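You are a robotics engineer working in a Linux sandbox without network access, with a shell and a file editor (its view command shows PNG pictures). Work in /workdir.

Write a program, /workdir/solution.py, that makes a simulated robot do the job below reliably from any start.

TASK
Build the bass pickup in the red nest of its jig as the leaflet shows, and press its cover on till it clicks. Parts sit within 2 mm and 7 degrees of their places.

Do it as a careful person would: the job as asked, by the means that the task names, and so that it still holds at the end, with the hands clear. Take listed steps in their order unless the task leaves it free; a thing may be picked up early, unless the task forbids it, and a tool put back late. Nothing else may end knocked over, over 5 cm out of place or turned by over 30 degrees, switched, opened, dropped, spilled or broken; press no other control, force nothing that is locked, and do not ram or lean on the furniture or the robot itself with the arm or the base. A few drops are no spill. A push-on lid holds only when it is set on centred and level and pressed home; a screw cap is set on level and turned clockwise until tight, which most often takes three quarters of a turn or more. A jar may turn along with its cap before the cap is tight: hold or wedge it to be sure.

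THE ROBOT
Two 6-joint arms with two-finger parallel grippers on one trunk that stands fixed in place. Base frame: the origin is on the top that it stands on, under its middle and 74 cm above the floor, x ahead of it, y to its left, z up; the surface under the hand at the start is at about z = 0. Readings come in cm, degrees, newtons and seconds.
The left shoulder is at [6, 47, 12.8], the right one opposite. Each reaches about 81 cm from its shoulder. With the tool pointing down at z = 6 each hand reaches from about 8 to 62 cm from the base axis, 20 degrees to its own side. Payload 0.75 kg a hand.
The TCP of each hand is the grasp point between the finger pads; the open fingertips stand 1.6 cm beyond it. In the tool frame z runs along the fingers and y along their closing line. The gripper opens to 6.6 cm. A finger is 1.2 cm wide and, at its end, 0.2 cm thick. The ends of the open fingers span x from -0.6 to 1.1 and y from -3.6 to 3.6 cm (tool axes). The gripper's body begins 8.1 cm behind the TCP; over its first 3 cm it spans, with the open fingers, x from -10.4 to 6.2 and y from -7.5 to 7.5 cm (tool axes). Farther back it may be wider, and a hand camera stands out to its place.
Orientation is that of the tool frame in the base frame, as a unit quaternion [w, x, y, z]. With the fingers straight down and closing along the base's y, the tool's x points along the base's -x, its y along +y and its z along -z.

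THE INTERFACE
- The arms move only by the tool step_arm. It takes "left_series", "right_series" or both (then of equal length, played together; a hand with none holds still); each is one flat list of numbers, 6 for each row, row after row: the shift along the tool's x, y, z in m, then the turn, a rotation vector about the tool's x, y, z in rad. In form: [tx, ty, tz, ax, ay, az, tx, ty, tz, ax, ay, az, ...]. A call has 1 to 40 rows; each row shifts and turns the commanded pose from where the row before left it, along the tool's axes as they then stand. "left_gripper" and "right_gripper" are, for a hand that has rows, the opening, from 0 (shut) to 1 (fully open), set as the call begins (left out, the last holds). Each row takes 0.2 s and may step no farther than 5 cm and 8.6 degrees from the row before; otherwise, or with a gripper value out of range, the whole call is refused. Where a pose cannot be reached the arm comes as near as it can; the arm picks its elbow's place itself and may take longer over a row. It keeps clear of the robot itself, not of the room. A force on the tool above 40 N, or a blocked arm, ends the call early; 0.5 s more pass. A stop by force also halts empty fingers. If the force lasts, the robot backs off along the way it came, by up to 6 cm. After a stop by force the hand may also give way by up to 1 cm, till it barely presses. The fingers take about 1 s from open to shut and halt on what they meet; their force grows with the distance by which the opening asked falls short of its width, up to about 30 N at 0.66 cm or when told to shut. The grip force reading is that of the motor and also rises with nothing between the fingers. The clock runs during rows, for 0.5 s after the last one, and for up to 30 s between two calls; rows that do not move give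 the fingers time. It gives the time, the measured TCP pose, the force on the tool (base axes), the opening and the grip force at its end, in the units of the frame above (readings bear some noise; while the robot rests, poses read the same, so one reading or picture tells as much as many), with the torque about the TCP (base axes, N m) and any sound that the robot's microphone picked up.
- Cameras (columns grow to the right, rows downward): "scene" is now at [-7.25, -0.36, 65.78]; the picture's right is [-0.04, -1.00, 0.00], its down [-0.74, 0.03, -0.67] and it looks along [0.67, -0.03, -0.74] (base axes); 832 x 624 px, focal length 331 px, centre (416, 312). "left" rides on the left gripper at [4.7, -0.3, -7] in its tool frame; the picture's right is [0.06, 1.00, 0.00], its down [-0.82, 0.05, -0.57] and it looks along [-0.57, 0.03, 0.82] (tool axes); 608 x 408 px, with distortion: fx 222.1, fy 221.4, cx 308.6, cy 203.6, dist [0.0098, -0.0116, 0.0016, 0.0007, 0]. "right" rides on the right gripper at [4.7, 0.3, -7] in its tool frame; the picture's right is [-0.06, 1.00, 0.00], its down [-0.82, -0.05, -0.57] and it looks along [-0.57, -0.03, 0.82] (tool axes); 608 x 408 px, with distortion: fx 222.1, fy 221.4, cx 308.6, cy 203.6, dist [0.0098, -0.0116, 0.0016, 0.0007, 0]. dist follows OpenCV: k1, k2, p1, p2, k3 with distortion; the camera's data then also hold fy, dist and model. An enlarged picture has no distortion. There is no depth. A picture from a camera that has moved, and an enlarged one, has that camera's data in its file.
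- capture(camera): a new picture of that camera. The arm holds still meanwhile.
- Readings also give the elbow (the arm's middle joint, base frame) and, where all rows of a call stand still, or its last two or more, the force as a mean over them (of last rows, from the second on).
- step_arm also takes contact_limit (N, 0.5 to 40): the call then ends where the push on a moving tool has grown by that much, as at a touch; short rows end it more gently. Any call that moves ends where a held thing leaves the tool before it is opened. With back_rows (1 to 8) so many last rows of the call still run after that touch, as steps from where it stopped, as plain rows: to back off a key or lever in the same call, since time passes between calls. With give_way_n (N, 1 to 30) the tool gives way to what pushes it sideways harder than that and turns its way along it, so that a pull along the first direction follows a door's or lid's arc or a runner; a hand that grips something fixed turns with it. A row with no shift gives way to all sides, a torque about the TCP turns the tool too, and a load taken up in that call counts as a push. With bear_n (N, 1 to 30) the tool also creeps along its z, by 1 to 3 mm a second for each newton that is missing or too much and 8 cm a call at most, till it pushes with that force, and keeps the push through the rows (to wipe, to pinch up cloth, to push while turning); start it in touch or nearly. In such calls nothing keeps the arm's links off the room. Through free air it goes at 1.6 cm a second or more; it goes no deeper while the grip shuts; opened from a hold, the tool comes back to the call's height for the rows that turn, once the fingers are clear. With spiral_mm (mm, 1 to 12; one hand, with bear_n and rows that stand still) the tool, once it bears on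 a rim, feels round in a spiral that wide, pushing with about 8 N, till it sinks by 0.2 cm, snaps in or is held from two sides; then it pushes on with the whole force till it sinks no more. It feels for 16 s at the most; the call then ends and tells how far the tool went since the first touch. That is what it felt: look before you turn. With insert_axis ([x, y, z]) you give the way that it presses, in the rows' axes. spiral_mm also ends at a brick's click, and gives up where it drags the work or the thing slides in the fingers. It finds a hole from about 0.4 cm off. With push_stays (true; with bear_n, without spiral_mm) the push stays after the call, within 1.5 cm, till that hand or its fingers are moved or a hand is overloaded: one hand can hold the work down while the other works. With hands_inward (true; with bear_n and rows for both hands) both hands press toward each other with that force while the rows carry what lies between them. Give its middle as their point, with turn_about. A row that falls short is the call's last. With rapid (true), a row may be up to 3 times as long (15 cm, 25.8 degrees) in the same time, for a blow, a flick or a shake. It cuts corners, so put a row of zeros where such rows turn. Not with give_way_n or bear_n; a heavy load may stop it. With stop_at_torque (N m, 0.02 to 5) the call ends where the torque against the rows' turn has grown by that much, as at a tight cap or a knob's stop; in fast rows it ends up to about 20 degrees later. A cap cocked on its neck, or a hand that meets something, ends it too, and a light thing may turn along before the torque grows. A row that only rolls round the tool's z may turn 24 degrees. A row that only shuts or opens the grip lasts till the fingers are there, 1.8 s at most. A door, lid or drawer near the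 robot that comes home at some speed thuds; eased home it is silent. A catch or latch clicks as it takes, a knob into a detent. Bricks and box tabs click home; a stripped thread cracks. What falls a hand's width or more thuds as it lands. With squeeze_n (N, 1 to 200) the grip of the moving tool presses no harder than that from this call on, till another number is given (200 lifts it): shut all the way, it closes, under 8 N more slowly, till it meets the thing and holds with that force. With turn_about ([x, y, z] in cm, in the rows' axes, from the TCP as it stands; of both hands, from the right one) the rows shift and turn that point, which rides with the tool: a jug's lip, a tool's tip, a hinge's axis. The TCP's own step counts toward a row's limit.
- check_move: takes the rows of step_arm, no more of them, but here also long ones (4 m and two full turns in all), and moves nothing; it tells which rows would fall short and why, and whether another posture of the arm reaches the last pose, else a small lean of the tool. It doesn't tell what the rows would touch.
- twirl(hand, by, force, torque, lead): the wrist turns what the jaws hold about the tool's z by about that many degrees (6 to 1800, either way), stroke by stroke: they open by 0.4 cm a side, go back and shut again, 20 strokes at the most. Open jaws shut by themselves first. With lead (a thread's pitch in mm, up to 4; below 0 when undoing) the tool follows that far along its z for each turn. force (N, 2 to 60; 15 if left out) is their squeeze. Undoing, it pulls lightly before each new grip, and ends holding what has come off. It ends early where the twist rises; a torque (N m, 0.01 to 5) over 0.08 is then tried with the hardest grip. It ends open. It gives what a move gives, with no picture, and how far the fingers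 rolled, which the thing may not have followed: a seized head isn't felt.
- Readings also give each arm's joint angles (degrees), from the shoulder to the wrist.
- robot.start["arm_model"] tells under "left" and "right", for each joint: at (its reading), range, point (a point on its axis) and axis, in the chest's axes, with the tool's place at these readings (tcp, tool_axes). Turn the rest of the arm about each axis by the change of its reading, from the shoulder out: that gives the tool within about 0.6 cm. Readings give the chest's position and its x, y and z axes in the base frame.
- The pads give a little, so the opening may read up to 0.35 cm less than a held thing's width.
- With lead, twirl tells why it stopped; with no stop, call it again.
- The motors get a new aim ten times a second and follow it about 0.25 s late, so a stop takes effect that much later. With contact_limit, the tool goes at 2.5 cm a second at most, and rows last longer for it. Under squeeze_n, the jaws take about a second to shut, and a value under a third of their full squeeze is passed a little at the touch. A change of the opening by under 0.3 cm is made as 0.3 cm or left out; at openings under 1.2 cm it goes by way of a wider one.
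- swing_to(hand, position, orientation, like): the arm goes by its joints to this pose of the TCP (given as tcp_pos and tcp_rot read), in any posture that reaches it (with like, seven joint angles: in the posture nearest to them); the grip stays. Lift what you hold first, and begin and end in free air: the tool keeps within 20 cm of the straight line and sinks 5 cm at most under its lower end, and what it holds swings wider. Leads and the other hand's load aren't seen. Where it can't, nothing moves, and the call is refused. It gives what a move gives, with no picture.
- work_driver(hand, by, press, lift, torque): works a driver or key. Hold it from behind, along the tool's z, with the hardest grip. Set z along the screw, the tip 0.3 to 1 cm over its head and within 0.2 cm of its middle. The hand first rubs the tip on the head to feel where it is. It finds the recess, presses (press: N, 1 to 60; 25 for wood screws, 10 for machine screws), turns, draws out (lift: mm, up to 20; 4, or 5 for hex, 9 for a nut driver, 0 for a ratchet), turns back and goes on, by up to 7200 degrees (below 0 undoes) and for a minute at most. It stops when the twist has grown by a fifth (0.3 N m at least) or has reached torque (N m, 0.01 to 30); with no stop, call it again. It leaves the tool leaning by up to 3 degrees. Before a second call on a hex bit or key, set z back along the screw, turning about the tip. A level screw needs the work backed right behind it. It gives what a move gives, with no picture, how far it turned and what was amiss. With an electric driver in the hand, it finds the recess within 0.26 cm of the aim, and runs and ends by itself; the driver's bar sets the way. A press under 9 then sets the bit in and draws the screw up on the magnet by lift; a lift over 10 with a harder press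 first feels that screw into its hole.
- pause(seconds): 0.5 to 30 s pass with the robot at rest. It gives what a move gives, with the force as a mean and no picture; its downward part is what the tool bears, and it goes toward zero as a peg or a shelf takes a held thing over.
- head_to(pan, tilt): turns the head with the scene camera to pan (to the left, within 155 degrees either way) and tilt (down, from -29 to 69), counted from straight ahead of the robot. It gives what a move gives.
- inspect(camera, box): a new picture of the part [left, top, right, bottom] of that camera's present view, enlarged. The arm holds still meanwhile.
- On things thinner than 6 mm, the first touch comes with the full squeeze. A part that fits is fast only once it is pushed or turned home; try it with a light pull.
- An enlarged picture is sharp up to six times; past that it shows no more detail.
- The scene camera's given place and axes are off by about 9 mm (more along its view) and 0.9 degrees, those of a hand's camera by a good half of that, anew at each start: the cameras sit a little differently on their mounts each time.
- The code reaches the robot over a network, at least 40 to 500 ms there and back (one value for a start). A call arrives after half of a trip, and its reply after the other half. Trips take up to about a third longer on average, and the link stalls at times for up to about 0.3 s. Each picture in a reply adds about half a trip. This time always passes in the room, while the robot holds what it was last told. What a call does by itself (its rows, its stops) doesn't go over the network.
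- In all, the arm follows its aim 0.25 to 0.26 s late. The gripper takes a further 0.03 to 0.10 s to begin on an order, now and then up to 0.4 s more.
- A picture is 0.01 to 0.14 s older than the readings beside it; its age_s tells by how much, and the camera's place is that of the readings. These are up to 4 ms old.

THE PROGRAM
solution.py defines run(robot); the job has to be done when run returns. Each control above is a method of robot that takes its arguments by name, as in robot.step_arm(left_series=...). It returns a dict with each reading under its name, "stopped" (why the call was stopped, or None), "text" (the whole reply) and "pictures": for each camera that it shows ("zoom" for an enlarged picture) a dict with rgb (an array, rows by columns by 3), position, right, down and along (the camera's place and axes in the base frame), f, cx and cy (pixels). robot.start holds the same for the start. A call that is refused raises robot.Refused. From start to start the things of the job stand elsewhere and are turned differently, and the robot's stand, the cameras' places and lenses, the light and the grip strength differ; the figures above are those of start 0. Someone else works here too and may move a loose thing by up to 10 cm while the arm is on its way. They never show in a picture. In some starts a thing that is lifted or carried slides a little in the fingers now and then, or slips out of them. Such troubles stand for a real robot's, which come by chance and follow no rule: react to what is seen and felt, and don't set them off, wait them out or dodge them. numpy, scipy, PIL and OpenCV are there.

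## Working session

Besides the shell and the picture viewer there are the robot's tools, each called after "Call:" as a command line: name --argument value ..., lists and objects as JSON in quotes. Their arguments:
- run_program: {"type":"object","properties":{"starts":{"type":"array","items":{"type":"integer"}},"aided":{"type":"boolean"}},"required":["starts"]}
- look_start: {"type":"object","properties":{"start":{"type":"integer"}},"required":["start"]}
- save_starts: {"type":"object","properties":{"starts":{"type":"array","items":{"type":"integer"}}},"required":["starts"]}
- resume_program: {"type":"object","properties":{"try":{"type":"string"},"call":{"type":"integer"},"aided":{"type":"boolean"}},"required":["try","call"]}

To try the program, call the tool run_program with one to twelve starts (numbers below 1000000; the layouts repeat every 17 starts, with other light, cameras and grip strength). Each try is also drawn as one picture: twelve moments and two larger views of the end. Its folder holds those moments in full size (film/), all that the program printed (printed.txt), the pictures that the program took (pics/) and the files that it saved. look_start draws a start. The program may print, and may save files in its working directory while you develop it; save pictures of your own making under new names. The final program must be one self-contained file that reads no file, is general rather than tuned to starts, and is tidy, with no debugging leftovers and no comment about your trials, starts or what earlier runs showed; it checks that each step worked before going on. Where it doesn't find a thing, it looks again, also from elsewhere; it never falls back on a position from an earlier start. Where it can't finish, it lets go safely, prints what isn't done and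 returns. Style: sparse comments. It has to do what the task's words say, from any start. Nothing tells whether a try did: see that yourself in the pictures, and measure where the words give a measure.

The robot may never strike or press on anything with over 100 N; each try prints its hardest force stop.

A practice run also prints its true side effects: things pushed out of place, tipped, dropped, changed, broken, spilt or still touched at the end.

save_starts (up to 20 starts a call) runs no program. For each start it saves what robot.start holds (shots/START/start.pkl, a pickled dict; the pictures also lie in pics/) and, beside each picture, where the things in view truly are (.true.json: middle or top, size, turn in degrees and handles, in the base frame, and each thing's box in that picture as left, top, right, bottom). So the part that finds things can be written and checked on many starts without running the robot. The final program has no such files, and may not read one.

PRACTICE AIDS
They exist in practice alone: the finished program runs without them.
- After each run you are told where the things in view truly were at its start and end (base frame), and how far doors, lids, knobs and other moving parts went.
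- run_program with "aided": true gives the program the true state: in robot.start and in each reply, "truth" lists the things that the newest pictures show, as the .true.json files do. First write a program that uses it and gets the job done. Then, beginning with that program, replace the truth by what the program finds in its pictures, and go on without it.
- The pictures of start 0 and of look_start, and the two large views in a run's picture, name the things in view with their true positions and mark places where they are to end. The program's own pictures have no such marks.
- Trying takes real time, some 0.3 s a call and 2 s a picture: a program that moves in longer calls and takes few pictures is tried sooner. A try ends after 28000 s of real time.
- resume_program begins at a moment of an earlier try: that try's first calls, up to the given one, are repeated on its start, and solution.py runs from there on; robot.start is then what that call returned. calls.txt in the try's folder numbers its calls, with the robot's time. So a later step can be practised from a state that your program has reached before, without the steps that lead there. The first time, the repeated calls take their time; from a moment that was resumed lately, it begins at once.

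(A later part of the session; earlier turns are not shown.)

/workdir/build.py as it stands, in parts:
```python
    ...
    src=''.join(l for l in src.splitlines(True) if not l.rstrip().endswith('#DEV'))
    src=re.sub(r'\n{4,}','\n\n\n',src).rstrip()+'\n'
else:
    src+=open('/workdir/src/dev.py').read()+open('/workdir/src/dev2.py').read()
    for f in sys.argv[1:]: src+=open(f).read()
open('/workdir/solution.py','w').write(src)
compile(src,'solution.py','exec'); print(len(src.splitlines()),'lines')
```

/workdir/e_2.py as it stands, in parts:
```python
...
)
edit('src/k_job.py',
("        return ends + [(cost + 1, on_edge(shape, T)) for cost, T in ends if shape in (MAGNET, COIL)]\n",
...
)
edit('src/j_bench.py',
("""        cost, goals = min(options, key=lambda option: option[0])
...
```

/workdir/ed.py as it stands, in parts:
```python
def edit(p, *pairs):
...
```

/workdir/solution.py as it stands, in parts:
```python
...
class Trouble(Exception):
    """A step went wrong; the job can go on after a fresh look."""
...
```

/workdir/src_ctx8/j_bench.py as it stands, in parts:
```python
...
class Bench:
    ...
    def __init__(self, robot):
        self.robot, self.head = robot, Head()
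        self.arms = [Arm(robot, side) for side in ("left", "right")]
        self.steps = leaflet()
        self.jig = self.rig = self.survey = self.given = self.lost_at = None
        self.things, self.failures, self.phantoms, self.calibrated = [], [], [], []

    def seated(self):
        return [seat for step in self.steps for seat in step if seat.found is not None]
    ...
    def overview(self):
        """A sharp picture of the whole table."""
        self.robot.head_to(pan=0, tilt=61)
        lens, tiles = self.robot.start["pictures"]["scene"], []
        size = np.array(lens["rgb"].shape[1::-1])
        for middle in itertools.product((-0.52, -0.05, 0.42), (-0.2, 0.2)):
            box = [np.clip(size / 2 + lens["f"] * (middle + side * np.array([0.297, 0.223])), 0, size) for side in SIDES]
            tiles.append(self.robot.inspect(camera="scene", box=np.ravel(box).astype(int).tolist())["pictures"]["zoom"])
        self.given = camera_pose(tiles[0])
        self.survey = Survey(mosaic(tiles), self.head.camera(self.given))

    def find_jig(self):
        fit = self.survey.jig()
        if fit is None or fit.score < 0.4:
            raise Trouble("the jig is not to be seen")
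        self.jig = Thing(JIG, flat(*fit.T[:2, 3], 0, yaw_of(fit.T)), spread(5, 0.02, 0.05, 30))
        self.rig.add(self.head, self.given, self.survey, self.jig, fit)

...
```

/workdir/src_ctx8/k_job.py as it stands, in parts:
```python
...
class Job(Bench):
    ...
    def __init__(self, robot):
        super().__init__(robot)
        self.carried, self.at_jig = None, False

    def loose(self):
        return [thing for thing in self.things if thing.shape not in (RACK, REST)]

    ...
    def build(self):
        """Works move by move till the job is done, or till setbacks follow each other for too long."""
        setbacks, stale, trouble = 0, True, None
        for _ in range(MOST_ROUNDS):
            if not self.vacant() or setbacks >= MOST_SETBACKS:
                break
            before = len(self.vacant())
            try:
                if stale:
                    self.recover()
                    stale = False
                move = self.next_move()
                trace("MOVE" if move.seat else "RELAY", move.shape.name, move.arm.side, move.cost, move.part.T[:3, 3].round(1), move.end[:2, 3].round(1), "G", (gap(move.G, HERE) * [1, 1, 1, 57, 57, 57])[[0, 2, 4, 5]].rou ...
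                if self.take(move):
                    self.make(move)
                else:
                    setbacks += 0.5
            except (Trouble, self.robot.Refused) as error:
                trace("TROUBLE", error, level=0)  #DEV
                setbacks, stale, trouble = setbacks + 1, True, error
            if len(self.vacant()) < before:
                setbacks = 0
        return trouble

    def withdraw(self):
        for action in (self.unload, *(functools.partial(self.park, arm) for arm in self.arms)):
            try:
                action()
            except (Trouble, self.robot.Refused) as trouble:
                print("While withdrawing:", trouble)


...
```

```bash
cd /workdir && sed -n 370,660p solution.py; cat src/g_rig.py; cat src/dev.py src/dev2.py; cat st.py
```

```text
        self.f = picture["f"]
        self.centre = np.array([picture["cx"], picture["cy"]]) - 0.5
        self.size = np.array(self.rgb.shape[1::-1])
        self.camera = camera
        self.light = cv2.GaussianBlur(self.rgb.astype(np.float32) + 40, (0, 0), 0.8)
        self.free = np.ones(self.rgb.shape[:2], bool)
        self.grains = {}

    def project(self, P):
        Q = carry(inv(self.camera), P)
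        return self.centre + self.f * Q[..., :2] / np.maximum(Q[..., 2:], 0.5)

    def ray(self, uv):
        xy = (np.asarray(uv) - self.centre) / self.f
        return np.concatenate([xy, np.ones_like(xy[..., :1])], -1) @ self.camera[:3, :3].T

    def on_level(self, uv, z):
        d = self.ray(uv)
        return self.camera[:3, 3] + d * (z - self.camera[2, 3]) / d[..., 2:]

    def shows(self, uv, margin=3):
        inside = ((uv > margin) & (uv < self.size - 1 - margin)).all(-1)
        u = np.clip(uv, 0, self.size - 1).astype(int)
        return inside & self.free[u[..., 1], u[..., 0]]

    def blot(self, hulls, grow=0):
        """The pixels that convex bodies cover, each given by its corner points."""
        mask = np.zeros(self.free.shape, np.uint8)
        for P in hulls:
            corners = cv2.convexHull(np.round(self.project(P)).astype(np.int32))
            cv2.fillConvexPoly(mask, corners, 1)
            if grow:
                cv2.polylines(mask, [corners], True, 1, 2 * grow)
        return mask > 0

    def sample(self, image, uv):
        uv = uv.astype(np.float32)
        return cv2.remap(image, uv[..., 0], uv[..., 1], cv2.INTER_LINEAR, borderMode=cv2.BORDER_REPLICATE)

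    def grain(self, shrink):
        """Edge directions as doubled angles, at a coarser scale."""
        if shrink not in self.grains:
            small = cv2.resize(self.light, None, fx=1 / shrink, fy=1 / shrink, interpolation=cv2.INTER_AREA)
            free = cv2.resize(self.free.astype(np.float32), small.shape[1::-1], interpolation=cv2.INTER_AREA)
            self.grains[shrink] = edge_directions(np.log(small)) * (free > 0.99)[..., None]
        return self.grains[shrink]


def edge_directions(light):
    gx, gy = cv2.Sobel(light, -1, 1, 0) / 8, cv2.Sobel(light, -1, 0, 1) / 8
    xx, yy, xy = (gx * gx).mean(2), (gy * gy).mean(2), (gx * gy).mean(2)
    return cv2.GaussianBlur(np.dstack([xx - yy, 2 * xy]) / (xx + yy + 0.03 ** 2)[..., None], (0, 0), 0.7)


def visible(view, shape, T, others=()):
    """Indices of the shape's edge samples that the view shows, with other (shape, pose) pairs in the way."""
    eye = carry(inv(T), view.camera[:3, 3])
    sight = eye - shape.P
    level = unit(sight * [1, 1, 0])
    keep = np.abs((shape.facing * level).sum(1)) < 0.088
    across = unit(np.cross(shape.along, sight))
    width = np.abs((shape.wall * across).sum(1)) * view.f / np.linalg.norm(sight, axis=1)
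    # A wall that shows as a mere sliver gives one edge: its outer side.
    faces_eye = (np.cross(shape.along, UP) * sight).sum(1) > 0
    keep &= (width > 3) | np.where(faces_eye, shape.wall[:, 2] >= 0, shape.wall[:, 2] <= 0)
    keep &= np.abs((unit(sight) * shape.along).sum(1)) < 0.97
    i = np.flatnonzero(keep & view.shows(view.project(carry(T, shape.P))))
    i = i[~shape.hides(shape.P[i], eye)]
    for other, U in others:
        i = i[~other.hides(carry(inv(U) @ T, shape.P[i]), carry(inv(U), view.camera[:3, 3]))]
    return i


def in_sight(view, pieces, T, others):
    """Points, directions and weights of the edge samples that show of a rigid group of (shape, pose) pieces."""
    placed = [(shape, T @ U) for shape, U in pieces]
    P, along, weight = [], [], []
    for k, (shape, U) in enumerate(pieces):
        i = visible(view, shape, T @ U, [*others, *placed[:k], *placed[k + 1:]])
        P.append(carry(U, shape.P[i]))
        along.append(shape.along[i] @ U[:3, :3].T)
        weight.append(shape.weight[i])
    return np.vstack(P), np.vstack(along), np.concatenate(weight)


def edge_pixels(view, T, P, along):
    uv = view.project(carry(T, P))
    t = unit(view.project(carry(T, P + 0.01 * along)) - uv)
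    return uv, np.c_[-t[:, 1], t[:, 0]]


def pixel_motion(view, T, P, n):
    """How far the points' pixels move along n for a nudge of T."""
    P = carry(T, P)
    Q = carry(inv(view.camera), P)
    pull = np.c_[n, -(n * Q[:, :2]).sum(1) / Q[:, 2]] * (view.f / Q[:, 2:]) @ view.camera[:3, :3].T
    return np.c_[pull, np.cross(P - T[:3, 3], pull)]


def nearest_edges(view, uv, n, reach):
    """Offset along n to the best edge near each pixel, and how distinct that edge is (0 to 1)."""
    step = 0.5 if reach < 5 else 1.0
    s = np.arange(-reach - 2 * step, reach + 2.1 * step, step)
    line = uv[:, None] + s[None, :, None] * n[:, None]
    aside = np.c_[n[:, 1], -n[:, 0]][:, None]
    profile = sum(view.sample(view.light, line + k * aside) for k in (-1.5, 0, 1.5)) / 3
    g = np.sqrt(((profile[:, 2:] - profile[:, :-2]) ** 2).mean(2)) / (2 * step)
    a, b, c = g[:, :-2], g[:, 1:-1], g[:, 2:]
    s = s[2:-2]
    contrast = b / profile[:, 2:-2].mean(2)
    distinct = contrast ** 2 / (contrast ** 2 + 0.018 ** 2) * ((b >= a) & (b > c))
    k = (distinct * contrast ** 0.3 * np.exp(-(s / reach) ** 2 * 1.5)).argmax(1)
    a, b, c, distinct = (m[np.arange(len(k)), k] for m in (a, b, c, distinct))
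    offset = s[k] + step * np.clip(0.5 * (a - c) / np.minimum(a - 2 * b + c, -1e-9), -0.5, 0.5)
    return offset, distinct


class Fit:
    """A pose found in a picture. info and pull are what the picture alone tells of it (curvature and slope of its
    likelihood), score is the share of its edges that show, and surprise how far it lies from what was expected."""

    def __init__(self, T, count, score=0.0, info=np.zeros((6, 6)), pull=np.zeros(6), surprise=0.0):
        self.T, self.count, self.score, self.info, self.pull, self.surprise = T, count, score, info, pull, surprise
        self.merit = score * min(1, count / 30) - 0.004 * surprise

    def softened(self, floor):
        """info and pull, if the fit as a whole may be off by an error of this covariance."""
        soften = np.linalg.inv(np.eye(6) + self.info @ floor)
        return soften @ self.info, soften @ self.pull


def refine(view, pieces, T, prior, doubt, others=(), reaches=(4, 3, 2, 2)):
    """Fits a rigid group of pieces to the picture's edges, from T on, held by a prior pose and its covariance."""
    hold = np.linalg.inv(doubt)
    for turn, reach in enumerate(reaches):
        if turn % 2 == 0:
            P, along, weight = in_sight(view, pieces, T, others)
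        if len(P) < 12:
            return Fit(T, len(P))
        uv, n = edge_pixels(view, T, P, along)
        offset, distinct = nearest_edges(view, uv, n, reach)
        J = pixel_motion(view, T, P, n)
        # Neighbouring samples share their errors, so many tell little more than few.
        noise = (0.3 * reach) ** 2 * max(1.0, len(P) / 60)
        d, miss = np.zeros(6), gap(prior, T)
        for _ in range(4):
            w = weight * distinct / (1 + ((offset - J @ d) / (0.3 * reach)) ** 2) / noise
            info = (J * w[:, None]).T @ J
            d = np.linalg.solve(info + hold, J.T @ (w * offset) + hold @ miss)
        T = nudge(T, d)
    left, miss = offset - J @ d, gap(prior, T)
    score = (weight * distinct * np.exp(-left ** 2)).sum() / weight.sum()
    return Fit(T, len(P), score, info, J.T @ (w * left), miss @ hold @ miss)


def variants(J, n, doubt, step, most=110):
    """Nudges that cover the ways in which a thing's outline may differ from the expected one, other than by a shift."""
    root = np.linalg.cholesky(doubt)
    bent = J @ root
    bent -= n @ np.linalg.lstsq(n, bent, rcond=None)[0]
    _, size, ways = np.linalg.svd(bent / np.sqrt(len(n)), full_matrices=False)
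    while True:
        strides = step / np.maximum(size, 1e-6)
        grid = np.array(list(itertools.product(*(np.arange(-int(2.5 / s), int(2.5 / s) + 1) * s for s in strides))))
        grid = grid[np.linalg.norm(grid, axis=1) < 2.7]
        if len(grid) <= most:
            return grid @ ways @ root.T
        step *= 1.2


def locate(view, pieces, prior, doubt, others=(), tries=5):
    """Searches the range that the prior leaves open, then refines the best few matches."""
    P, along, weight = in_sight(view, pieces, prior, others)
    if len(P) < 12:
        return Fit(prior, len(P))
    P, along, weight = (a[::len(P) // 200 + 1] for a in (P, along, weight))
    uv, n = edge_pixels(view, prior, P, along)
    shifts = np.vstack([pixel_motion(view, prior, P, np.tile(axis, (len(P), 1))).mean(0) for axis in np.eye(2)])
    wander = np.sqrt(np.linalg.eigvalsh(shifts @ doubt @ shifts.T)[-1])
    shrink = int(np.clip(round(min(np.ptp(uv, axis=0).max() / 45, wander / 4)), 1, 6))
    reach = int(np.clip(2.7 * wander / shrink, 3, 70))
    grain = cv2.copyMakeBorder(view.grain(shrink), *[reach + 1] * 4, cv2.BORDER_CONSTANT, value=0)
    across, down = cv2.split(grain)
    span = np.arange(-reach, reach + 1) ** 2
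    far = (span[:, None] + span[None]) / reach ** 2
    hold, found = np.linalg.inv(doubt), []
    for d in variants(pixel_motion(view, prior, P, n), n, doubt, 1.3 * shrink):
        T = nudge(prior, d)
        moved, m = edge_pixels(view, T, P, along)
        moved += (uv - moved).mean(0)
        cells = np.clip(((moved + 0.5) / shrink).astype(int) + 1, 0, np.array(across.shape[::-1]) - len(far))
        total = np.zeros(far.shape, np.float32)
        for (u, v), (a, b), w in zip(cells.tolist(), m.tolist(), weight.tolist()):
            window = np.s_[v:v + len(far), u:u + len(far)]
            total += across[window] * (w * (a * a - b * b)) + down[window] * (w * 2 * a * b)
        total = total / weight.sum() - 0.04 * far - 0.002 * d @ hold @ d
        for _ in range(2):
            v, u = np.unravel_index(total.argmax(), total.shape)
            found.append((total[v, u], T, moved + np.array([u - reach, v - reach]) * shrink))
            total[max(v - 2, 0):v + 3, max(u - 2, 0):u + 3] = -1
    fits = []
    for _, T, goal in sorted(found, key=lambda item: -item[0])[:tries]:
        for _ in range(3):
            uv, n = edge_pixels(view, T, P, along)
            J = pixel_motion(view, T, P, n) * 5 / shrink / np.sqrt(len(P))
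            miss = ((goal - uv) * n).sum(1) * 5 / shrink / np.sqrt(len(P))
            T = nudge(T, np.linalg.solve(J.T @ J + hold, J.T @ miss + hold @ gap(prior, T)))
        wide = (2 + 2 * shrink, 2 + shrink, 3, 3, 2, 2)
        fits.append(refine(view, pieces, T, prior, doubt, others, wide))
    return max(fits, key=lambda fit: fit.merit)


def shine_through(view, shape, T, others):
    """The share of the edges that a thing at T would hide, and that show nevertheless."""
    shown, total = 0.0, 3.0
    for k, (other, U) in enumerate(others):
        i = visible(view, other, U, others[:k] + others[k + 1:])
        i = i[shape.hides(carry(inv(T) @ U, other.P[i]), carry(inv(T), view.camera[:3, 3]))]
        if len(i):
            offset, distinct = nearest_edges(view, *edge_pixels(view, U, other.P[i], other.along[i]), 2)
            shown, total = shown + other.weight[i] @ (distinct * np.exp(-offset ** 2 / 2)), total + other.weight[i].sum()
    return shown / total

# ---------------------------------------------------------------- the arms

class Chain:
    """An arm's kinematics. Joints: azimuth, upper arm from upright, elbow, forearm roll, wrist pitch, twist."""
    JOINTS = [0, 1, 3, 4, 5, 6]
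    ROUNDING = np.r_[[0.004] * 3, [0.035 * DEG] * 9]

    def __init__(self, start, side):
        model = start["arm_model"][side]
        points = np.array([*model["point"], model["tcp"]]) + np.round(start["chest position"], 1)
        self.side, self.shoulder = side, points[1]
        self.upper, self.fore, self.hand = (norm(points[a] - points[b]) for a, b in ((1, 3), (3, 5), (5, 7)))
        q = self.inverse(pose(points[7], np.transpose(model["tool_axes"])))
        self.sense = np.sign((self.forward(q, True)[1][3:].T * np.array(model["axis"])[self.JOINTS]).sum(1)) * DEG
        self.zero = q - self.sense * np.array(model["at"])[self.JOINTS]

    def reading(self, reply):
        """The joint angles that best fit all the rounded readings."""
        q = self.zero + self.sense * np.array(reply[self.side + "_joint angles"])[self.JOINTS]
        w, x, y, z = reply[self.side + "_tcp_rot"]
        T, J = self.forward(q, True)
        miss = gap(pose(reply[self.side + "_tcp_pos"], Rotation.from_quat([x, y, z, w]).as_matrix()), T)
        A, b = np.vstack([J, np.eye(6)]) / self.ROUNDING[:, None], np.r_[miss, np.zeros(6)] / self.ROUNDING
        return q + np.linalg.lstsq(A, b, rcond=None)[0]

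    def forward(self, q, jacobian=False):
        turned = about_z(q[0])
        elbow = self.shoulder + self.upper * turned @ about_y(q[1])[:, 2]
        forearm = turned @ about_y(q[1] + q[2])
        wrist = elbow + self.fore * forearm[:, 2]
        bent = forearm @ about_z(q[3]) @ about_y(q[4])
        T = pose(wrist + self.hand * bent[:, 2], bent @ about_z(q[5]))
        if not jacobian:
            return T
        axes = np.array([UP, turned[:, 1], turned[:, 1], forearm[:, 2], bent[:, 1], bent[:, 2]])
        levers = T[:3, 3] - np.array([self.shoulder, self.shoulder, elbow, wrist, wrist, wrist])
        return T, np.c_[np.cross(axes, levers), axes].T

    def inverse(self, T):
        w = T[:3, 3] - self.hand * T[:3, 2] - self.shoulder
        bend = np.arccos(np.clip((w @ w - self.upper ** 2 - self.fore ** 2) / (2 * self.upper * self.fore), -1, 1))
        fold = np.arctan2(self.fore * np.sin(bend), self.upper + self.fore * np.cos(bend))
        azimuth, lean = np.arctan2(w[1], w[0]), np.arctan2(np.hypot(w[0], w[1]), w[2]) - fold
        R = (about_z(azimuth) @ about_y(lean + bend)).T @ T[:3, :3]
        return np.array([azimuth, lean, bend, np.arctan2(R[1, 2], R[0, 2]), np.arccos(np.clip(R[2, 2], -1, 1)),
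                         np.arctan2(R[2, 1], -R[2, 0])])


def rows_between(A, B):
    """Rows from A to B, rounded as the robot rounds them, and the pose at which they end."""
    rows = []
    for left in range(int(max(norm(B[:3, 3] - A[:3, 3]) / 4.8, norm(gap(B, A)[3:]) / (8.3 * DEG))) + 1, 0, -1):
        rest = inv(A) @ B
        rows.append(np.round(np.r_[rest[:3, 3] / 100, rotvec(rest)] / left, 4))
        A = A @ pose(rows[-1][:3] * 100, rot(rows[-1][3:]))
    return rows, A

# The hand's frame has its origin between the fingertips, x toward the camera and z up the fingers.
HAND = pose((0.35, 0, 1.6), np.diag([1.0, -1, -1]))
WIDEST = 6.6
JOINT_LOW, JOINT_HIGH = np.array([[-110, -60, 22, -100, 18, -166], [110, 77, 160, 100, 120, 166]]) * DEG
SLACK = np.array([0.14, 0.55, 0.36, 0.14, 0.22, 0.18]) * DEG
STIFFNESS = np.array([43, 265, 227, 10, 37, 10]) * 100.0
JOINT_SETS = np.array(list(itertools.product((False, True), repeat=6)))[1:]


class Trouble(Exception):
    """A step went wrong; the job can go on after a fresh look."""

# ---------------------------------------------------------------- calibration from what the cameras see

class Head:
    """The scene camera, whose given pose has six errors."""

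    def __init__(self):
        self.errors, self.doubt = np.zeros(6), spread(1.0, 1.0, 1.0, 1.0)

    def camera(self, given):
        return nudge(given, self.errors)

    def sensitivity(self, given, point):
        return lever(point - given[:3, 3])


class Thing:
    """Something that stands still: its pose, and what was believed of it before the cameras measured it."""

    def __init__(self, shape, T, doubt, relayed=False):
        self.shape, self.T, self.prior, self.doubt, self.relayed = shape, T, T, doubt, relayed


class Rig:
    """Finds the errors of the arms and cameras, and the poses of things, that best explain all sightings."""
    FLOOR = spread(0.025, 0.03, 0.2, 0.08)

    def __init__(self, eyes):
        self.eyes, self.things, self.sightings = eyes, [], []
        self.slots, self.size = {}, 0
        for eye in eyes:
            self.enter(eye, len(eye.errors))
        self.solve()

    def enter(self, item, count):
        self.slots[item] = np.arange(self.size, self.size + count)
        self.size += count

    def doubt(self, eye, state, thing):
        """Covariance of the thing's pose as this eye will see it."""
        J, slots = eye.sensitivity(state, thing.T[:3, 3]), self.slots[eye]
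        if thing in self.slots:
            J, slots = np.c_[J, -np.eye(6)], np.r_[slots, self.slots[thing]]
        own = 0 if thing in self.slots else thing.doubt
        return J @ self.covariance[np.ix_(slots, slots)] @ J.T + own + 4 * self.FLOOR

    def add(self, eye, state, view, thing, fit):
        """Takes in a sighting, and gives the thing's pose with the errors that are peculiar to this sighting."""
        if thing not in self.slots:
            self.enter(thing, 6)
            self.things.append(thing)
        (info, pull), local = fit.softened(self.FLOOR), both(view.camera).T
        self.sightings.append((eye, state, thing, inv(view.camera) @ fit.T, local @ info @ local.T, local @ pull))
        for robust in (False, True, True):
            self.solve(robust)
        camera = eye.camera(state)
        force = fit.info @ gap(camera @ inv(view.camera) @ fit.T, thing.T) + fit.pull
        return nudge(thing.T, np.linalg.solve(fit.info + np.linalg.inv(2 * self.FLOOR), force))

    def solve(self, robust=False):
        A, b = np.zeros((self.size, self.size)), np.zeros(self.size)
        for item, slots in self.slots.items():
            hold = np.linalg.inv(item.doubt)
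            A[np.ix_(slots, slots)] += hold
            b[slots] += hold @ (-item.errors if item in self.eyes else gap(item.prior, item.T))
        for eye, state, thing, seen, info, pull in self.sightings:
            camera = eye.camera(state)
            T, R = camera @ seen, both(camera)
            info = R @ info @ R.T
            force = info @ gap(T, thing.T) + R @ pull
            misfit = force @ np.linalg.solve(info + np.eye(6), force)
            weight = 1 / (1 + misfit / 15) if robust else 1.0
            J = np.c_[-eye.sensitivity(state, T[:3, 3]), np.eye(6)]
            slots = np.r_[self.slots[eye], self.slots[thing]]
            A[np.ix_(slots, slots)] += weight * J.T @ info @ J
            b[slots] += weight * J.T @ force
        self.covariance = np.linalg.inv(A)
        step = self.covariance @ b
        for eye in self.eyes:
            eye.errors = eye.errors + step[self.slots[eye]]
        for thing in self.things:
            thing.T = nudge(thing.T, step[self.slots[thing]])

import pickle as _pickle, cv2 as _cv2
class Logged:
    """Development wrapper: records every call and picture."""
    def __init__(s, robot):
        s._r = robot; s.start = robot.start; s.Refused = robot.Refused; s.log = []; s.n = 0; s.tag = ''; s.truth = []
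        s._f = open('log.pkl', 'wb'); s._put('start', {}, robot.start)
    def _put(s, name, k, r):
        q = {a: b for a, b in r.items() if a != 'pictures'}; q['pictures'] = {}
        for c, p in r.get('pictures', {}).items():
            q['pictures'][c] = {a: b for a, b in p.items() if a != 'rgb'}
            q['pictures'][c]['file'] = f'p{s.n:04d}_{c}.jpg'
            _cv2.imwrite(f'p{s.n:04d}_{c}.jpg', p['rgb'][:, :, ::-1], [1, 97, _cv2.IMWRITE_JPEG_SAMPLING_FACTOR, _cv2.IMWRITE_JPEG_SAMPLING_FACTOR_444])
            p['n'] = s.n
        if r.get('truth'): s.truth = r['truth']
        _pickle.dump((s.n, name, k, q, s.tag), s._f); s._f.flush(); s.n += 1
    def note(s, name, data):
        _pickle.dump((s.n, 'note', name, data, s.tag), s._f); s._f.flush()
    def __getattr__(s, name):
        def call(**k):
            r = getattr(s._r, name)(**k); s._put(name, k, r); return r
        return call

LOUD = 1
_R = None
def trace(*a, level=1):
    s = ' '.join(np.array2string(np.asarray(x, float), precision=2, suppress_small=True, separator=' ') if isinstance(x, np.ndarray)
                 else f'{x:.2f}' if isinstance(x, float) else str(x) for x in a)
    if _R is not None:
        with open('trace.txt', 'a') as f: f.write(f'{_R.n:4d} {s}\n')
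    if level < LOUD: print(s)
def note(name, **data):
    if _R is not None: _R.note(name, data)
def true_near(p):
    if _R is None or not _R.truth: return ''
    t = min([t for t in _R.truth if 'centre' in t], key=lambda t: norm(np.array(t['centre']) - p))
    return f"TRUE {t['name']} {(np.array(t['centre']) - p).round(2).tolist()} tilt {t.get('tilt')}"
_run = run
def run(robot):
    global _R
    import time, traceback
    _R = Logged(robot); t0 = time.time()
    try: _run(_R)
    except Exception:
        trace(traceback.format_exc()); print(traceback.format_exc()[-600:])
    print(f'calls {_R.n} real {time.time()-t0:.0f}s cpu {time.process_time():.0f}s')
import sys,re,glob
for d in sys.argv[1:]:
  for f in sorted(glob.glob(f'runs/{d}*/trace.txt')):
    out=[]; txt=re.sub(r'\n +(?=[-\d.]+[ \]])(?!\d+ +[A-Za-z])',' ',open(f).read())
    for l in txt.splitlines():
        m=re.match(r' *(\d+) (MOVE|RELAY) (\w+).*? (left|right) .*G \[(.*?)\]',l)
        if m:
            g=[float(x) for x in m.group(5).split()]; out.append([('>' if m.group(2)=='RELAY' else '')+m.group(3)[:3]+m.group(4)[0].upper()+(f'{g[2]:+.0f}' if abs(g[2])>1 else ''),0,''])
        elif ' sunk ' in l and out: out[-1][1]+=1
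        elif 'SLID' in l and out: out[-1][2]+='s'
        elif 'CHECK' in l and 'False' in l: out[-1][2]+=f'?{l.split()[0]}'
        elif ' pushed ' in l: out[-1][2]+='p'
        elif 'TROUBLE' in l and out: out[-1][2]+=f"![{l.split()[0]} {l.split('TROUBLE')[1].strip()[-28:]}]"
    print(f.split('/')[1],' '.join(a+(f'x{n}' if n>1 else '')+c for a,n,c in out))
```

```bash
cd /workdir && python3 - <<'E'
from ed import edit
edit('src/j_bench.py',
('''        self.things, self.failures, self.phantoms, self.calibrated = [], [], [], []
''','''        self.things, self.failures, self.phantoms, self.calibrated = [], [], [], []
        self.pans = [0, 15, -15]
'''),
('self.robot.head_to(pan=0, tilt=61)','self.robot.head_to(pan=self.pans[0], tilt=61)'),
('''            raise Trouble("the jig is not to be seen")
''','''            self.pans.append(self.pans.pop(0))
            raise Trouble("the jig is not to be seen")
'''))
edit('src/k_job.py',
('''        self.carried, self.at_jig = None, False

    def loose''','''        self.carried, self.at_jig = None, False
        self.mishaps = (Trouble, robot.Refused, np.linalg.LinAlgError)

    def loose'''),
('except (Trouble, self.robot.Refused) as error:','except self.mishaps as error:'),
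('except (Trouble, self.robot.Refused) as trouble:','except self.mishaps as trouble:'))
edit('build.py',
("    src=re.sub(r'\\n{4,}'","    src=re.sub(r'\\n+(# -{20})',r'\\n\\n\\n\\1',src)\n    src=re.sub(r'\\n{4,}'"))
E
python3 build.py final && awk '{ if (length($0)>130) n++ } END {print n, "long lines"}' solution.py; awk '{ if (length($0)>130) print length($0)": "$0 }' solution.py; python3 build.py && python3 names.py
```

```text
2126 lines
4 long lines
134:                     if fit.score > 0.45 and fit.count > 0.55 * len(visible(self, shape, fit.T)) and sunk_in(shape, fit.T, near) < 0.3:
131: LOOKOUTS = ((22, 14, 180), (22, -14, 180), (39, 22, 180), (39, -22, 180), (32, 4, 90), (32, -4, -90), (30, 28, 90), (30, -28, -90))
145:             same = [new for new in self.things if new.shape is old.shape and norm(middle_of(old.shape, new.T) - middle_of(old.shape, old.T)) < 1]
133:         view = arm.look(np.vstack([corners(BASE, self.jig.T @ flat(0, 0, NEST_FLOOR)), corners(seat.shape, arm.hand() @ move.held)]))
2198 lines
undefined []
unused []
unknown attrs []
```

Call:
run_program --starts '[301,302,303,304,305,306,307,308,309,310,311,312]' --aided true

```text
start 301: the program did not end by itself; ended at 94 s after 45 calls; force stops 0; side effects: none; picture: runs/028_start301/film.png
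truly, at the start (base frame, cm): pickup base plate middle [21.1, 3.6, 1.0], turned -65.0 degrees; bar magnet middle [11.8, 3.8, 0.5], turned 56.0 degrees; maple spacer middle [47.9, 5.1, 0.5], turned 109.0 degrees; wound coil middle [39.7, 26.7, 0.6], turned 4.0 degrees; maple spacer middle [16.7, -10.2, 0.5], turned -113.0 degrees; wound coil middle [45.2, 16.5, 0.6], turned -105.0 degrees; pole piece middle [29.4, 27.5, 1.1], turned 71.0 degrees; pole piece middle [35.5, -9.8, 1.1], turned 39.0 degrees; pole piece middle [26.9, -25.9, 1.1], turned 60.0 degrees; pole piece middle [46.3, -14.9, 1.1], turned -165.0 degrees; pole piece middle [51.8, -24.3, 1.1], turned 112.0 degrees; pole piece middle [48.8, -1.6, 1.1], turned -118.0 degrees; pole piece middle [41.8, 6.4, 1.1], turned -157.0 degrees; pole piece middle [16.7, -23.3, 1.1], turned -83.0 degrees; pickup cover middle [37.7, -17.7, 1.2], turned -70.0 degrees; leaflet middle [62.1, 5.8, 13.3], turned -89.0 degrees
truly, at the end (base frame, cm): pickup base plate middle [21.1, 3.6, 1.0], turned -65.0 degrees; bar magnet middle [11.8, 3.8, 0.5], turned 56.0 degrees; maple spacer middle [47.9, 5.1, 0.5], turned 109.0 degrees; wound coil middle [39.7, 26.7, 0.6], turned 4.0 degrees; maple spacer middle [16.7, -10.2, 0.5], turned -113.0 degrees; wound coil middle [45.2, 16.5, 0.6], turned -105.0 degrees; pole piece middle [29.4, 27.5, 1.1], turned 71.0 degrees; pole piece middle [35.5, -9.8, 1.1], turned 39.0 degrees; pole piece middle [26.9, -25.9, 1.1], turned 60.0 degrees; pole piece middle [46.3, -14.9, 1.1], turned -165.0 degrees; pole piece middle [48.8, -1.6, 1.1], turned -118.0 degrees; pole piece middle [41.8, 6.4, 1.1], turned -157.0 degrees; pole piece middle [16.7, -23.3, 1.1], turned -83.0 degrees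; pickup cover middle [37.7, -17.7, 1.2], turned -70.0 degrees; transverse bar middle [30.4, -45.7, 0.8], turned 0.0 degrees; flat brace middle [27.9, -41.0, 1.1], turned 0.0 degrees

start 302: the program ran to its end; ended at 1396 s after 644 calls; force stops 0; side effects: none; picture: runs/028_start302/film.png
truly, at the start (base frame, cm): pickup base plate middle [6.9, 10.0, 1.0], turned -23.0 degrees; bar magnet middle [39.2, -11.9, 0.5], turned -101.0 degrees; maple spacer middle [16.3, -10.8, 0.5], turned -26.0 degrees; wound coil middle [35.0, 25.1, 0.6], turned 81.0 degrees; maple spacer middle [44.7, -5.4, 0.5], turned -178.0 degrees; wound coil middle [40.1, 5.4, 0.6], turned 91.0 degrees; pole piece middle [41.0, 17.8, 1.1], turned -164.0 degrees; pole piece middle [44.3, -13.5, 1.1], turned -87.0 degrees; pole piece middle [23.3, -1.5, 1.1], turned -110.0 degrees; pole piece middle [25.5, -6.1, 1.1], turned 166.0 degrees; pole piece middle [33.4, 14.4, 1.1], turned 128.0 degrees; pole piece middle [44.0, -0.6, 1.1], turned 169.0 degrees; pole piece middle [33.0, -15.3, 1.1], turned 18.0 degrees; pole piece middle [35.6, -9.7, 1.1], turned -125.0 degrees; pickup cover middle [6.5, -19.2, 1.2], turned 159.0 degrees; leaflet middle [59.4, -2.1, 13.3], turned -92.0 degrees
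truly, at the end (base frame, cm): bar magnet middle [33.9, 3.1, 2.1], turned 90.0 degrees; wound coil middle [35.1, 3.0, 3.1], turned 90.0 degrees; maple spacer middle [35.9, 3.0, 2.1], turned -90.0 degrees; wound coil middle [32.7, 3.0, 3.1], turned 90.0 degrees; pole piece middle [35.1, 0.2, 3.0], turned -116.0 degrees; pole piece middle [32.8, 4.0, 3.0], turned 49.0 degrees; pole piece middle [35.1, 4.0, 3.0], turned -157.0 degrees; pole piece middle [35.1, 5.9, 3.0], turned -86.0 degrees; pole piece middle [35.1, 2.1, 3.0], turned -142.0 degrees; pole piece middle [32.8, 5.9, 3.0], turned 76.0 degrees; pole piece middle [32.7, 0.2, 3.0], turned -146.0 degrees; pickup cover middle [33.9, 3.1, 2.8], turned 90.0 degrees; transverse bar middle [30.4, -45.7, 0.8], turned 0.0 degrees; flat brace middle [27.9, -41.0, 1.1], turned 0.0 degrees; lower cross brace middle [34.9, -50.0, 0.8], turned 0.0 degrees; long finger brace middle [24.4, -36.5, 0.6], turned 0.0 degrees
TROUBLE the pole piece does not go in
The pickup is built, and its cover has clicked home.
calls 645 real 2301s cpu 101s

start 303: the program ran to its end; ended at 1095 s after 529 calls; force stops 0; side effects: none; picture: runs/028_start303/film.png
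truly, at the start (base frame, cm): pickup base plate middle [41.5, -1.2, 1.4], turned -71.0 degrees; bar magnet middle [26.7, 6.3, 0.5], turned -109.0 degrees; maple spacer middle [29.6, -29.4, 0.5], turned 41.0 degrees; wound coil middle [40.0, 14.0, 0.6], turned -165.0 degrees; maple spacer middle [43.0, -14.4, 0.5], turned -48.0 degrees; wound coil middle [33.6, 30.6, 0.6], turned -99.0 degrees; pole piece middle [29.0, 24.1, 1.1], turned 88.0 degrees; pole piece middle [29.1, -5.7, 1.1], turned 167.0 degrees; pole piece middle [10.7, -20.5, 1.1], turned -150.0 degrees; pole piece middle [12.5, -8.0, 1.1], turned 154.0 degrees; pole piece middle [16.4, 0.1, 1.1], turned 36.0 degrees; pole piece middle [23.7, 13.3, 1.1], turned 16.0 degrees; pole piece middle [20.0, 7.3, 1.1], turned -3.0 degrees; pole piece middle [33.1, -10.2, 1.1], turned -140.0 degrees; pickup cover middle [53.0, -22.5, 1.2], turned 165.0 degrees; leaflet middle [58.8, 5.1, 13.3], turned -86.0 degrees
truly, at the end (base frame, cm): pickup base plate middle [33.9, 3.0, 2.4], turned -90.0 degrees; bar magnet middle [33.9, 3.0, 2.1], turned -90.0 degrees; maple spacer middle [32.0, 3.1, 2.1], turned -90.0 degrees; wound coil middle [32.7, 3.0, 3.2], turned 90.0 degrees; maple spacer middle [36.0, 3.0, 2.2], turned 90.0 degrees; wound coil middle [35.1, 3.0, 3.2], turned 90.0 degrees; pole piece middle [35.1, 0.2, 3.1], turned 164.0 degrees; pole piece middle [32.7, 4.0, 3.0], turned 71.0 degrees; pole piece middle [32.7, 5.8, 3.0], turned 91.0 degrees; pole piece middle [32.7, 2.1, 3.0], turned 113.0 degrees; pole piece middle [35.2, 5.9, 3.1], turned -39.0 degrees; pole piece middle [35.1, 3.9, 3.1], turned -92.0 degrees; pole piece middle [35.2, 2.0, 3.1], turned 90.0 degrees; pole piece middle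 [32.7, 0.2, 3.0], turned 152.0 degrees; pickup cover middle [33.9, 3.0, 2.9], turned -89.0 degrees; transverse bar middle [30.4, -45.7, 0.8], turned 0.0 degrees
The pickup is built, and its cover has clicked home.
calls 530 real 1921s cpu 82s

start 304: the program ran to its end; ended at 1343 s after 568 calls; force stops 0; side effects: none; picture: runs/028_start304/film.png
truly, at the start (base frame, cm): pickup base plate middle [19.3, 6.9, 1.0], turned -13.0 degrees; bar magnet middle [44.4, -1.7, 0.5], turned -91.0 degrees; maple spacer middle [43.1, -16.3, 0.5], turned -44.0 degrees; wound coil middle [42.7, 25.0, 0.6], turned -136.0 degrees; maple spacer middle [38.3, -33.5, 0.5], turned 95.0 degrees; wound coil middle [33.0, 34.2, 0.6], turned -141.0 degrees; pole piece middle [32.6, -18.1, 1.1], turned -171.0 degrees; pole piece middle [33.2, 13.5, 1.1], turned 95.0 degrees; pole piece middle [29.4, 16.8, 1.1], turned 0.0 degrees; pole piece middle [30.4, -26.8, 1.1], turned -144.0 degrees; pole piece middle [21.7, -30.9, 1.1], turned -163.0 degrees; pole piece middle [37.1, -10.6, 1.1], turned 76.0 degrees; pole piece middle [38.2, 10.2, 1.9], turned 12.0 degrees; pole piece middle [14.7, -14.7, 1.1], turned -103.0 degrees; pickup cover middle [14.4, -25.2, 1.2], turned -127.0 degrees; leaflet middle [60.1, 8.1, 13.3], turned -89.0 degrees
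truly, at the end (base frame, cm): pickup base plate middle [33.9, 3.1, 2.3], turned -90.0 degrees; bar magnet middle [33.9, 3.0, 2.1], turned -90.0 degrees; maple spacer middle [31.8, 3.0, 2.1], turned 90.0 degrees; wound coil middle [35.1, 3.0, 3.1], turned -90.0 degrees; maple spacer middle [35.9, 3.0, 2.1], turned -90.0 degrees; wound coil middle [32.7, 3.1, 3.1], turned 90.0 degrees; pole piece middle [32.7, 5.9, 3.0], turned 119.0 degrees; pole piece middle [35.1, 0.2, 3.0], turned -170.0 degrees; pole piece middle [35.1, 2.1, 3.0], turned 90.0 degrees; pole piece middle [32.7, 4.0, 3.0], turned 165.0 degrees; pole piece middle [32.7, 2.1, 3.0], turned 10.0 degrees; pole piece middle [32.7, 0.2, 3.0], turned -29.0 degrees; pole piece middle [35.1, 4.0, 3.0], turned -67.0 degrees; pole piece middle [35.1, 5.9, 3.0], turned -105.0 degrees; pickup cover middle [33.9, 3.1, 2.8], turned 90.0 degrees; transverse bar middle [30.4, -45.7, 0.8], turned 0.0 degrees
The pickup is built, and its cover has clicked home.
calls 569 real 2265s cpu 85s

start 305: the simulator could not run this start; take another

start 306: the program ran to its end; ended at 1402 s after 595 calls; force stops 0; side effects: none; picture: runs/028_start306/film.png
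truly, at the start (base frame, cm): pickup base plate middle [20.1, 5.5, 1.0], turned -66.0 degrees; bar magnet middle [35.1, -3.9, 0.5], turned -31.0 degrees; maple spacer middle [45.7, 18.6, 0.5], turned 144.0 degrees; wound coil middle [18.3, 22.3, 0.6], turned -168.0 degrees; maple spacer middle [16.4, -20.3, 0.5], turned 75.0 degrees; wound coil middle [34.4, 35.3, 0.6], turned -112.0 degrees; pole piece middle [47.1, 5.1, 1.1], turned -54.0 degrees; pole piece middle [20.9, -21.3, 1.1], turned 67.0 degrees; pole piece middle [38.4, -10.5, 1.1], turned -39.0 degrees; pole piece middle [29.1, -15.8, 1.1], turned -160.0 degrees; pole piece middle [35.7, 25.6, 1.1], turned -94.0 degrees; pole piece middle [62.0, -4.6, 1.1], turned 9.0 degrees; pole piece middle [44.7, 12.5, 1.1], turned -43.0 degrees; pole piece middle [19.8, 14.4, 1.1], turned 159.0 degrees; pickup cover middle [45.4, -4.9, 1.2], turned -103.0 degrees; end block middle [41.9, -26.0, 3.3], turned -10.0 degrees
truly, at the end (base frame, cm): pickup base plate middle [33.9, 13.0, 2.3], turned -90.0 degrees; bar magnet middle [33.9, 13.0, 2.1], turned 90.0 degrees; maple spacer middle [31.9, 13.1, 2.1], turned 90.0 degrees; wound coil middle [35.1, 13.0, 3.1], turned 90.0 degrees; wound coil middle [32.7, 13.1, 3.1], turned -90.0 degrees; pole piece middle [32.7, 12.1, 3.0], turned -17.0 degrees; pole piece middle [32.7, 10.2, 3.0], turned 27.0 degrees; pole piece middle [32.7, 14.0, 3.0], turned 150.0 degrees; pole piece middle [35.1, 12.1, 3.0], turned 172.0 degrees; pole piece middle [35.1, 10.2, 3.0], turned -64.0 degrees; pole piece middle [35.1, 14.0, 3.0], turned 66.0 degrees; pickup cover middle [33.9, 13.0, 2.8], turned -90.0 degrees; lower cross brace middle [34.9, -40.0, 0.8], turned 0.0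 degrees; transverse bar middle [30.4, -35.7, 0.8], turned 0.0 degrees; flat brace middle [27.9, -31.0, 1.1], turned 0.0 degrees; long finger brace middle [24.4, -26.5, 0.6], turned 0.0 degrees
TROUBLE the base plate is not where it was
TROUBLE the spacer is not in its place
The pickup is built, and its cover has clicked home.
calls 596 real 2323s cpu 121s

start 307: the program did not end by itself; ended at 30 s after 19 calls; force stops 0; side effects: none; picture: runs/028_start307/film.png
truly, at the start (base frame, cm): pickup base plate middle [39.4, 7.3, 1.8], turned 140.0 degrees; bar magnet middle [37.4, 12.6, 0.5], turned 142.0 degrees; maple spacer middle [36.6, -26.0, 0.5], turned -18.0 degrees; wound coil middle [8.4, 0.7, 0.6], turned -80.0 degrees; maple spacer middle [14.4, -9.5, 0.5], turned -34.0 degrees; wound coil middle [34.0, 25.8, 0.6], turned 65.0 degrees; pole piece middle [22.4, 4.2, 1.1], turned -27.0 degrees; pole piece middle [23.5, -10.5, 1.1], turned 57.0 degrees; pole piece middle [16.2, -15.6, 1.1], turned -89.0 degrees; pole piece middle [15.2, -0.4, 1.1], turned 10.0 degrees; pole piece middle [45.3, -3.4, 1.1], turned 73.0 degrees; pole piece middle [29.6, -34.5, 1.1], turned 98.0 degrees; pole piece middle [48.0, -21.6, 1.1], turned -85.0 degrees; pole piece middle [30.2, -13.0, 1.1], turned -99.0 degrees; pickup cover middle [45.7, -14.2, 1.2], turned -90.0 degrees; end block middle [41.9, -41.0, 3.3], turned -10.0 degrees
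truly, at the end (base frame, cm): pickup base plate middle [39.4, 7.3, 1.8], turned 140.0 degrees; bar magnet middle [37.4, 12.6, 0.5], turned 142.0 degrees; maple spacer middle [36.6, -26.0, 0.5], turned -18.0 degrees; wound coil middle [8.4, 0.7, 0.6], turned -80.0 degrees; maple spacer middle [14.4, -9.5, 0.5], turned -34.0 degrees; wound coil middle [34.0, 25.8, 0.6], turned 65.0 degrees; pole piece middle [22.4, 4.2, 1.1], turned -27.0 degrees; pole piece middle [23.5, -10.5, 1.1], turned 57.0 degrees; pole piece middle [16.2, -15.6, 1.1], turned -89.0 degrees; pole piece middle [15.2, -0.4, 1.1], turned 10.0 degrees; pole piece middle [45.3, -3.4, 1.1], turned 73.0 degrees; pole piece middle [29.6, -34.5, 1.1], turned 98.0 degrees; pole piece middle [48.0, -21.6, 1.1], turned -85.0 degrees; pole piece middle [30.2, -13.0, 1.1], turned -99.0 degrees; pickup cover middle [45.7, -14.2, 1.2], turned -90.0 degrees; flat brace middle [27.9, -46.0, 1.1], turned 0.0 degrees

start 308: the simulator could not run this start; take another

start 309: the simulator could not run this start; take another

start 310: the program ran to its end; ended at 1511 s after 687 calls; force stops 0; side effects: none; picture: runs/028_start310/film.png
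truly, at the start (base frame, cm): pickup base plate middle [23.5, 19.0, 1.0], turned -1.0 degrees; bar magnet middle [14.2, 16.5, 0.5], turned -84.0 degrees; maple spacer middle [36.3, -16.6, 0.5], turned 82.0 degrees; wound coil middle [41.6, 14.4, 0.6], turned -66.0 degrees; maple spacer middle [37.9, 23.4, 0.5], turned 23.0 degrees; wound coil middle [36.7, 44.8, 0.6], turned -31.0 degrees; pole piece middle [47.9, -9.5, 1.1], turned 43.0 degrees; pole piece middle [28.6, 37.0, 1.1], turned 11.0 degrees; pole piece middle [21.3, 0.2, 1.1], turned -127.0 degrees; pole piece middle [18.2, -12.6, 1.1], turned 77.0 degrees; pole piece middle [26.5, -19.9, 1.1], turned -119.0 degrees; pole piece middle [42.4, -20.1, 1.1], turned -140.0 degrees; pole piece middle [31.6, 7.3, 1.9], turned 170.0 degrees; pole piece middle [38.1, -3.1, 1.1], turned -130.0 degrees; pickup cover middle [18.7, 5.5, 1.2], turned -180.0 degrees; long finger brace middle [24.4, -26.5, 0.6], turned 0.0 degrees
truly, at the end (base frame, cm): pickup base plate middle [33.9, 13.0, 2.3], turned -90.0 degrees; maple spacer middle [35.9, 13.0, 2.1], turned -90.0 degrees; wound coil middle [32.7, 13.0, 3.1], turned -90.0 degrees; maple spacer middle [31.9, 13.0, 2.1], turned -90.0 degrees; wound coil middle [35.1, 13.0, 3.1], turned -90.0 degrees; pole piece middle [32.7, 12.1, 3.0], turned 159.0 degrees; pole piece middle [35.1, 12.0, 3.0], turned -141.0 degrees; pole piece middle [35.1, 13.9, 3.0], turned 115.0 degrees; pole piece middle [32.7, 10.2, 3.0], turned 151.0 degrees; pole piece middle [32.7, 15.8, 3.0], turned 146.0 degrees; pole piece middle [32.7, 13.9, 3.0], turned 30.0 degrees; pole piece middle [35.1, 10.2, 3.0], turned -96.0 degrees; pole piece middle [35.1, 15.8, 3.0], turned -13.0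 degrees; pickup cover middle [33.9, 13.0, 2.8], turned 90.0 degrees; lower cross brace middle [34.9, -40.0, 0.8], turned 0.0 degrees; transverse bar middle [30.4, -35.7, 0.8], turned 0.0 degrees
TROUBLE the magnet is not where it was
TROUBLE the pole piece does not go in
The pickup is built, and its cover has clicked home.
calls 688 real 2592s cpu 126s

start 311: the simulator could not run this start; take another

start 312: the simulator could not run this start; take another
```

```bash
cd /workdir; for s in 301 307; do echo == $s; ls runs/028_start$s | head -5; cat runs/028_start$s/printed.txt | tail -5; tail -3 runs/028_start$s/calls.txt | cut -c1-200; tail -3 runs/028_start$s/trace.txt | cut -c1-200; done; ls -d runs/028*; free -m; df -h /workdir | tail -1; du -sh runs; cat /sys/fs/cgroup/memory.events /sys/fs/cgroup/memory.max /sys/fs/cgroup/memory.peak 2>/dev/null; ps aux --sort=-rss | head -5 | cut -c1-160
```

```text
== 301
calls.txt
film
film.png
log.pkl
p0000_left.jpg
43 86.0 s step_arm
44 86.3 s inspect
45 93.7 s step_arm
  43  sight jig 0.91 510 0.89 [-0.31 -0.08 -0.05 -0.01 -0.3   0.04]
  45  sight jig 0.88 550 0.22 [ 0.05 -0.06  0.12  0.14  0.08  0.01]
  45 errors right [ 1.89  0.14 -0.05 -3.51  0.07  1.51]
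== 307
calls.txt
film
film.png
log.pkl
p0000_left.jpg
17 28.5 s inspect
18 28.9 s inspect
19 29.4 s inspect
   9 fingers left 0.93 [ 0.26 -0.01  0.7   0.02  0.06 -0.08]
  11 fingers right 0.97 [ 0.67  0.36  0.43 -0.14 -0.43  0.07]
  13 fingers right 0.83 [ 0.66  0.36  0.4   0.05 -0.44 -0.07]
runs/028_start301
runs/028_start302
runs/028_start303
runs/028_start304
runs/028_start305
runs/028_start306
runs/028_start307
runs/028_start308
runs/028_start309
runs/028_start310
runs/028_start311
runs/028_start312
               total        used        free      shared  buff/cache   available
Mem:            3987         343        3695          13         143        3643
Swap:              0           0           0
/dev/vda        252G  5.9G   76G   8% /
3.8G	runs
USER       PID %CPU %MEM    VSZ   RSS TTY      STAT START   TIME COMMAND
root         1  0.4  0.3  67488 14400 ?        S<Ll Dec29   2:25 /process_api --firecracker-init --addr 0.0.0.0:2024 --max-ws-buffer-size 32768 --block-local-co
agent     5454  0.0  0.1   7112  4212 ?        R    02:57   0:00 ps aux --sort=-rss
agent     5456  0.0  0.0   7696  3332 ?        S    02:57   0:00 cut -c1-160
```

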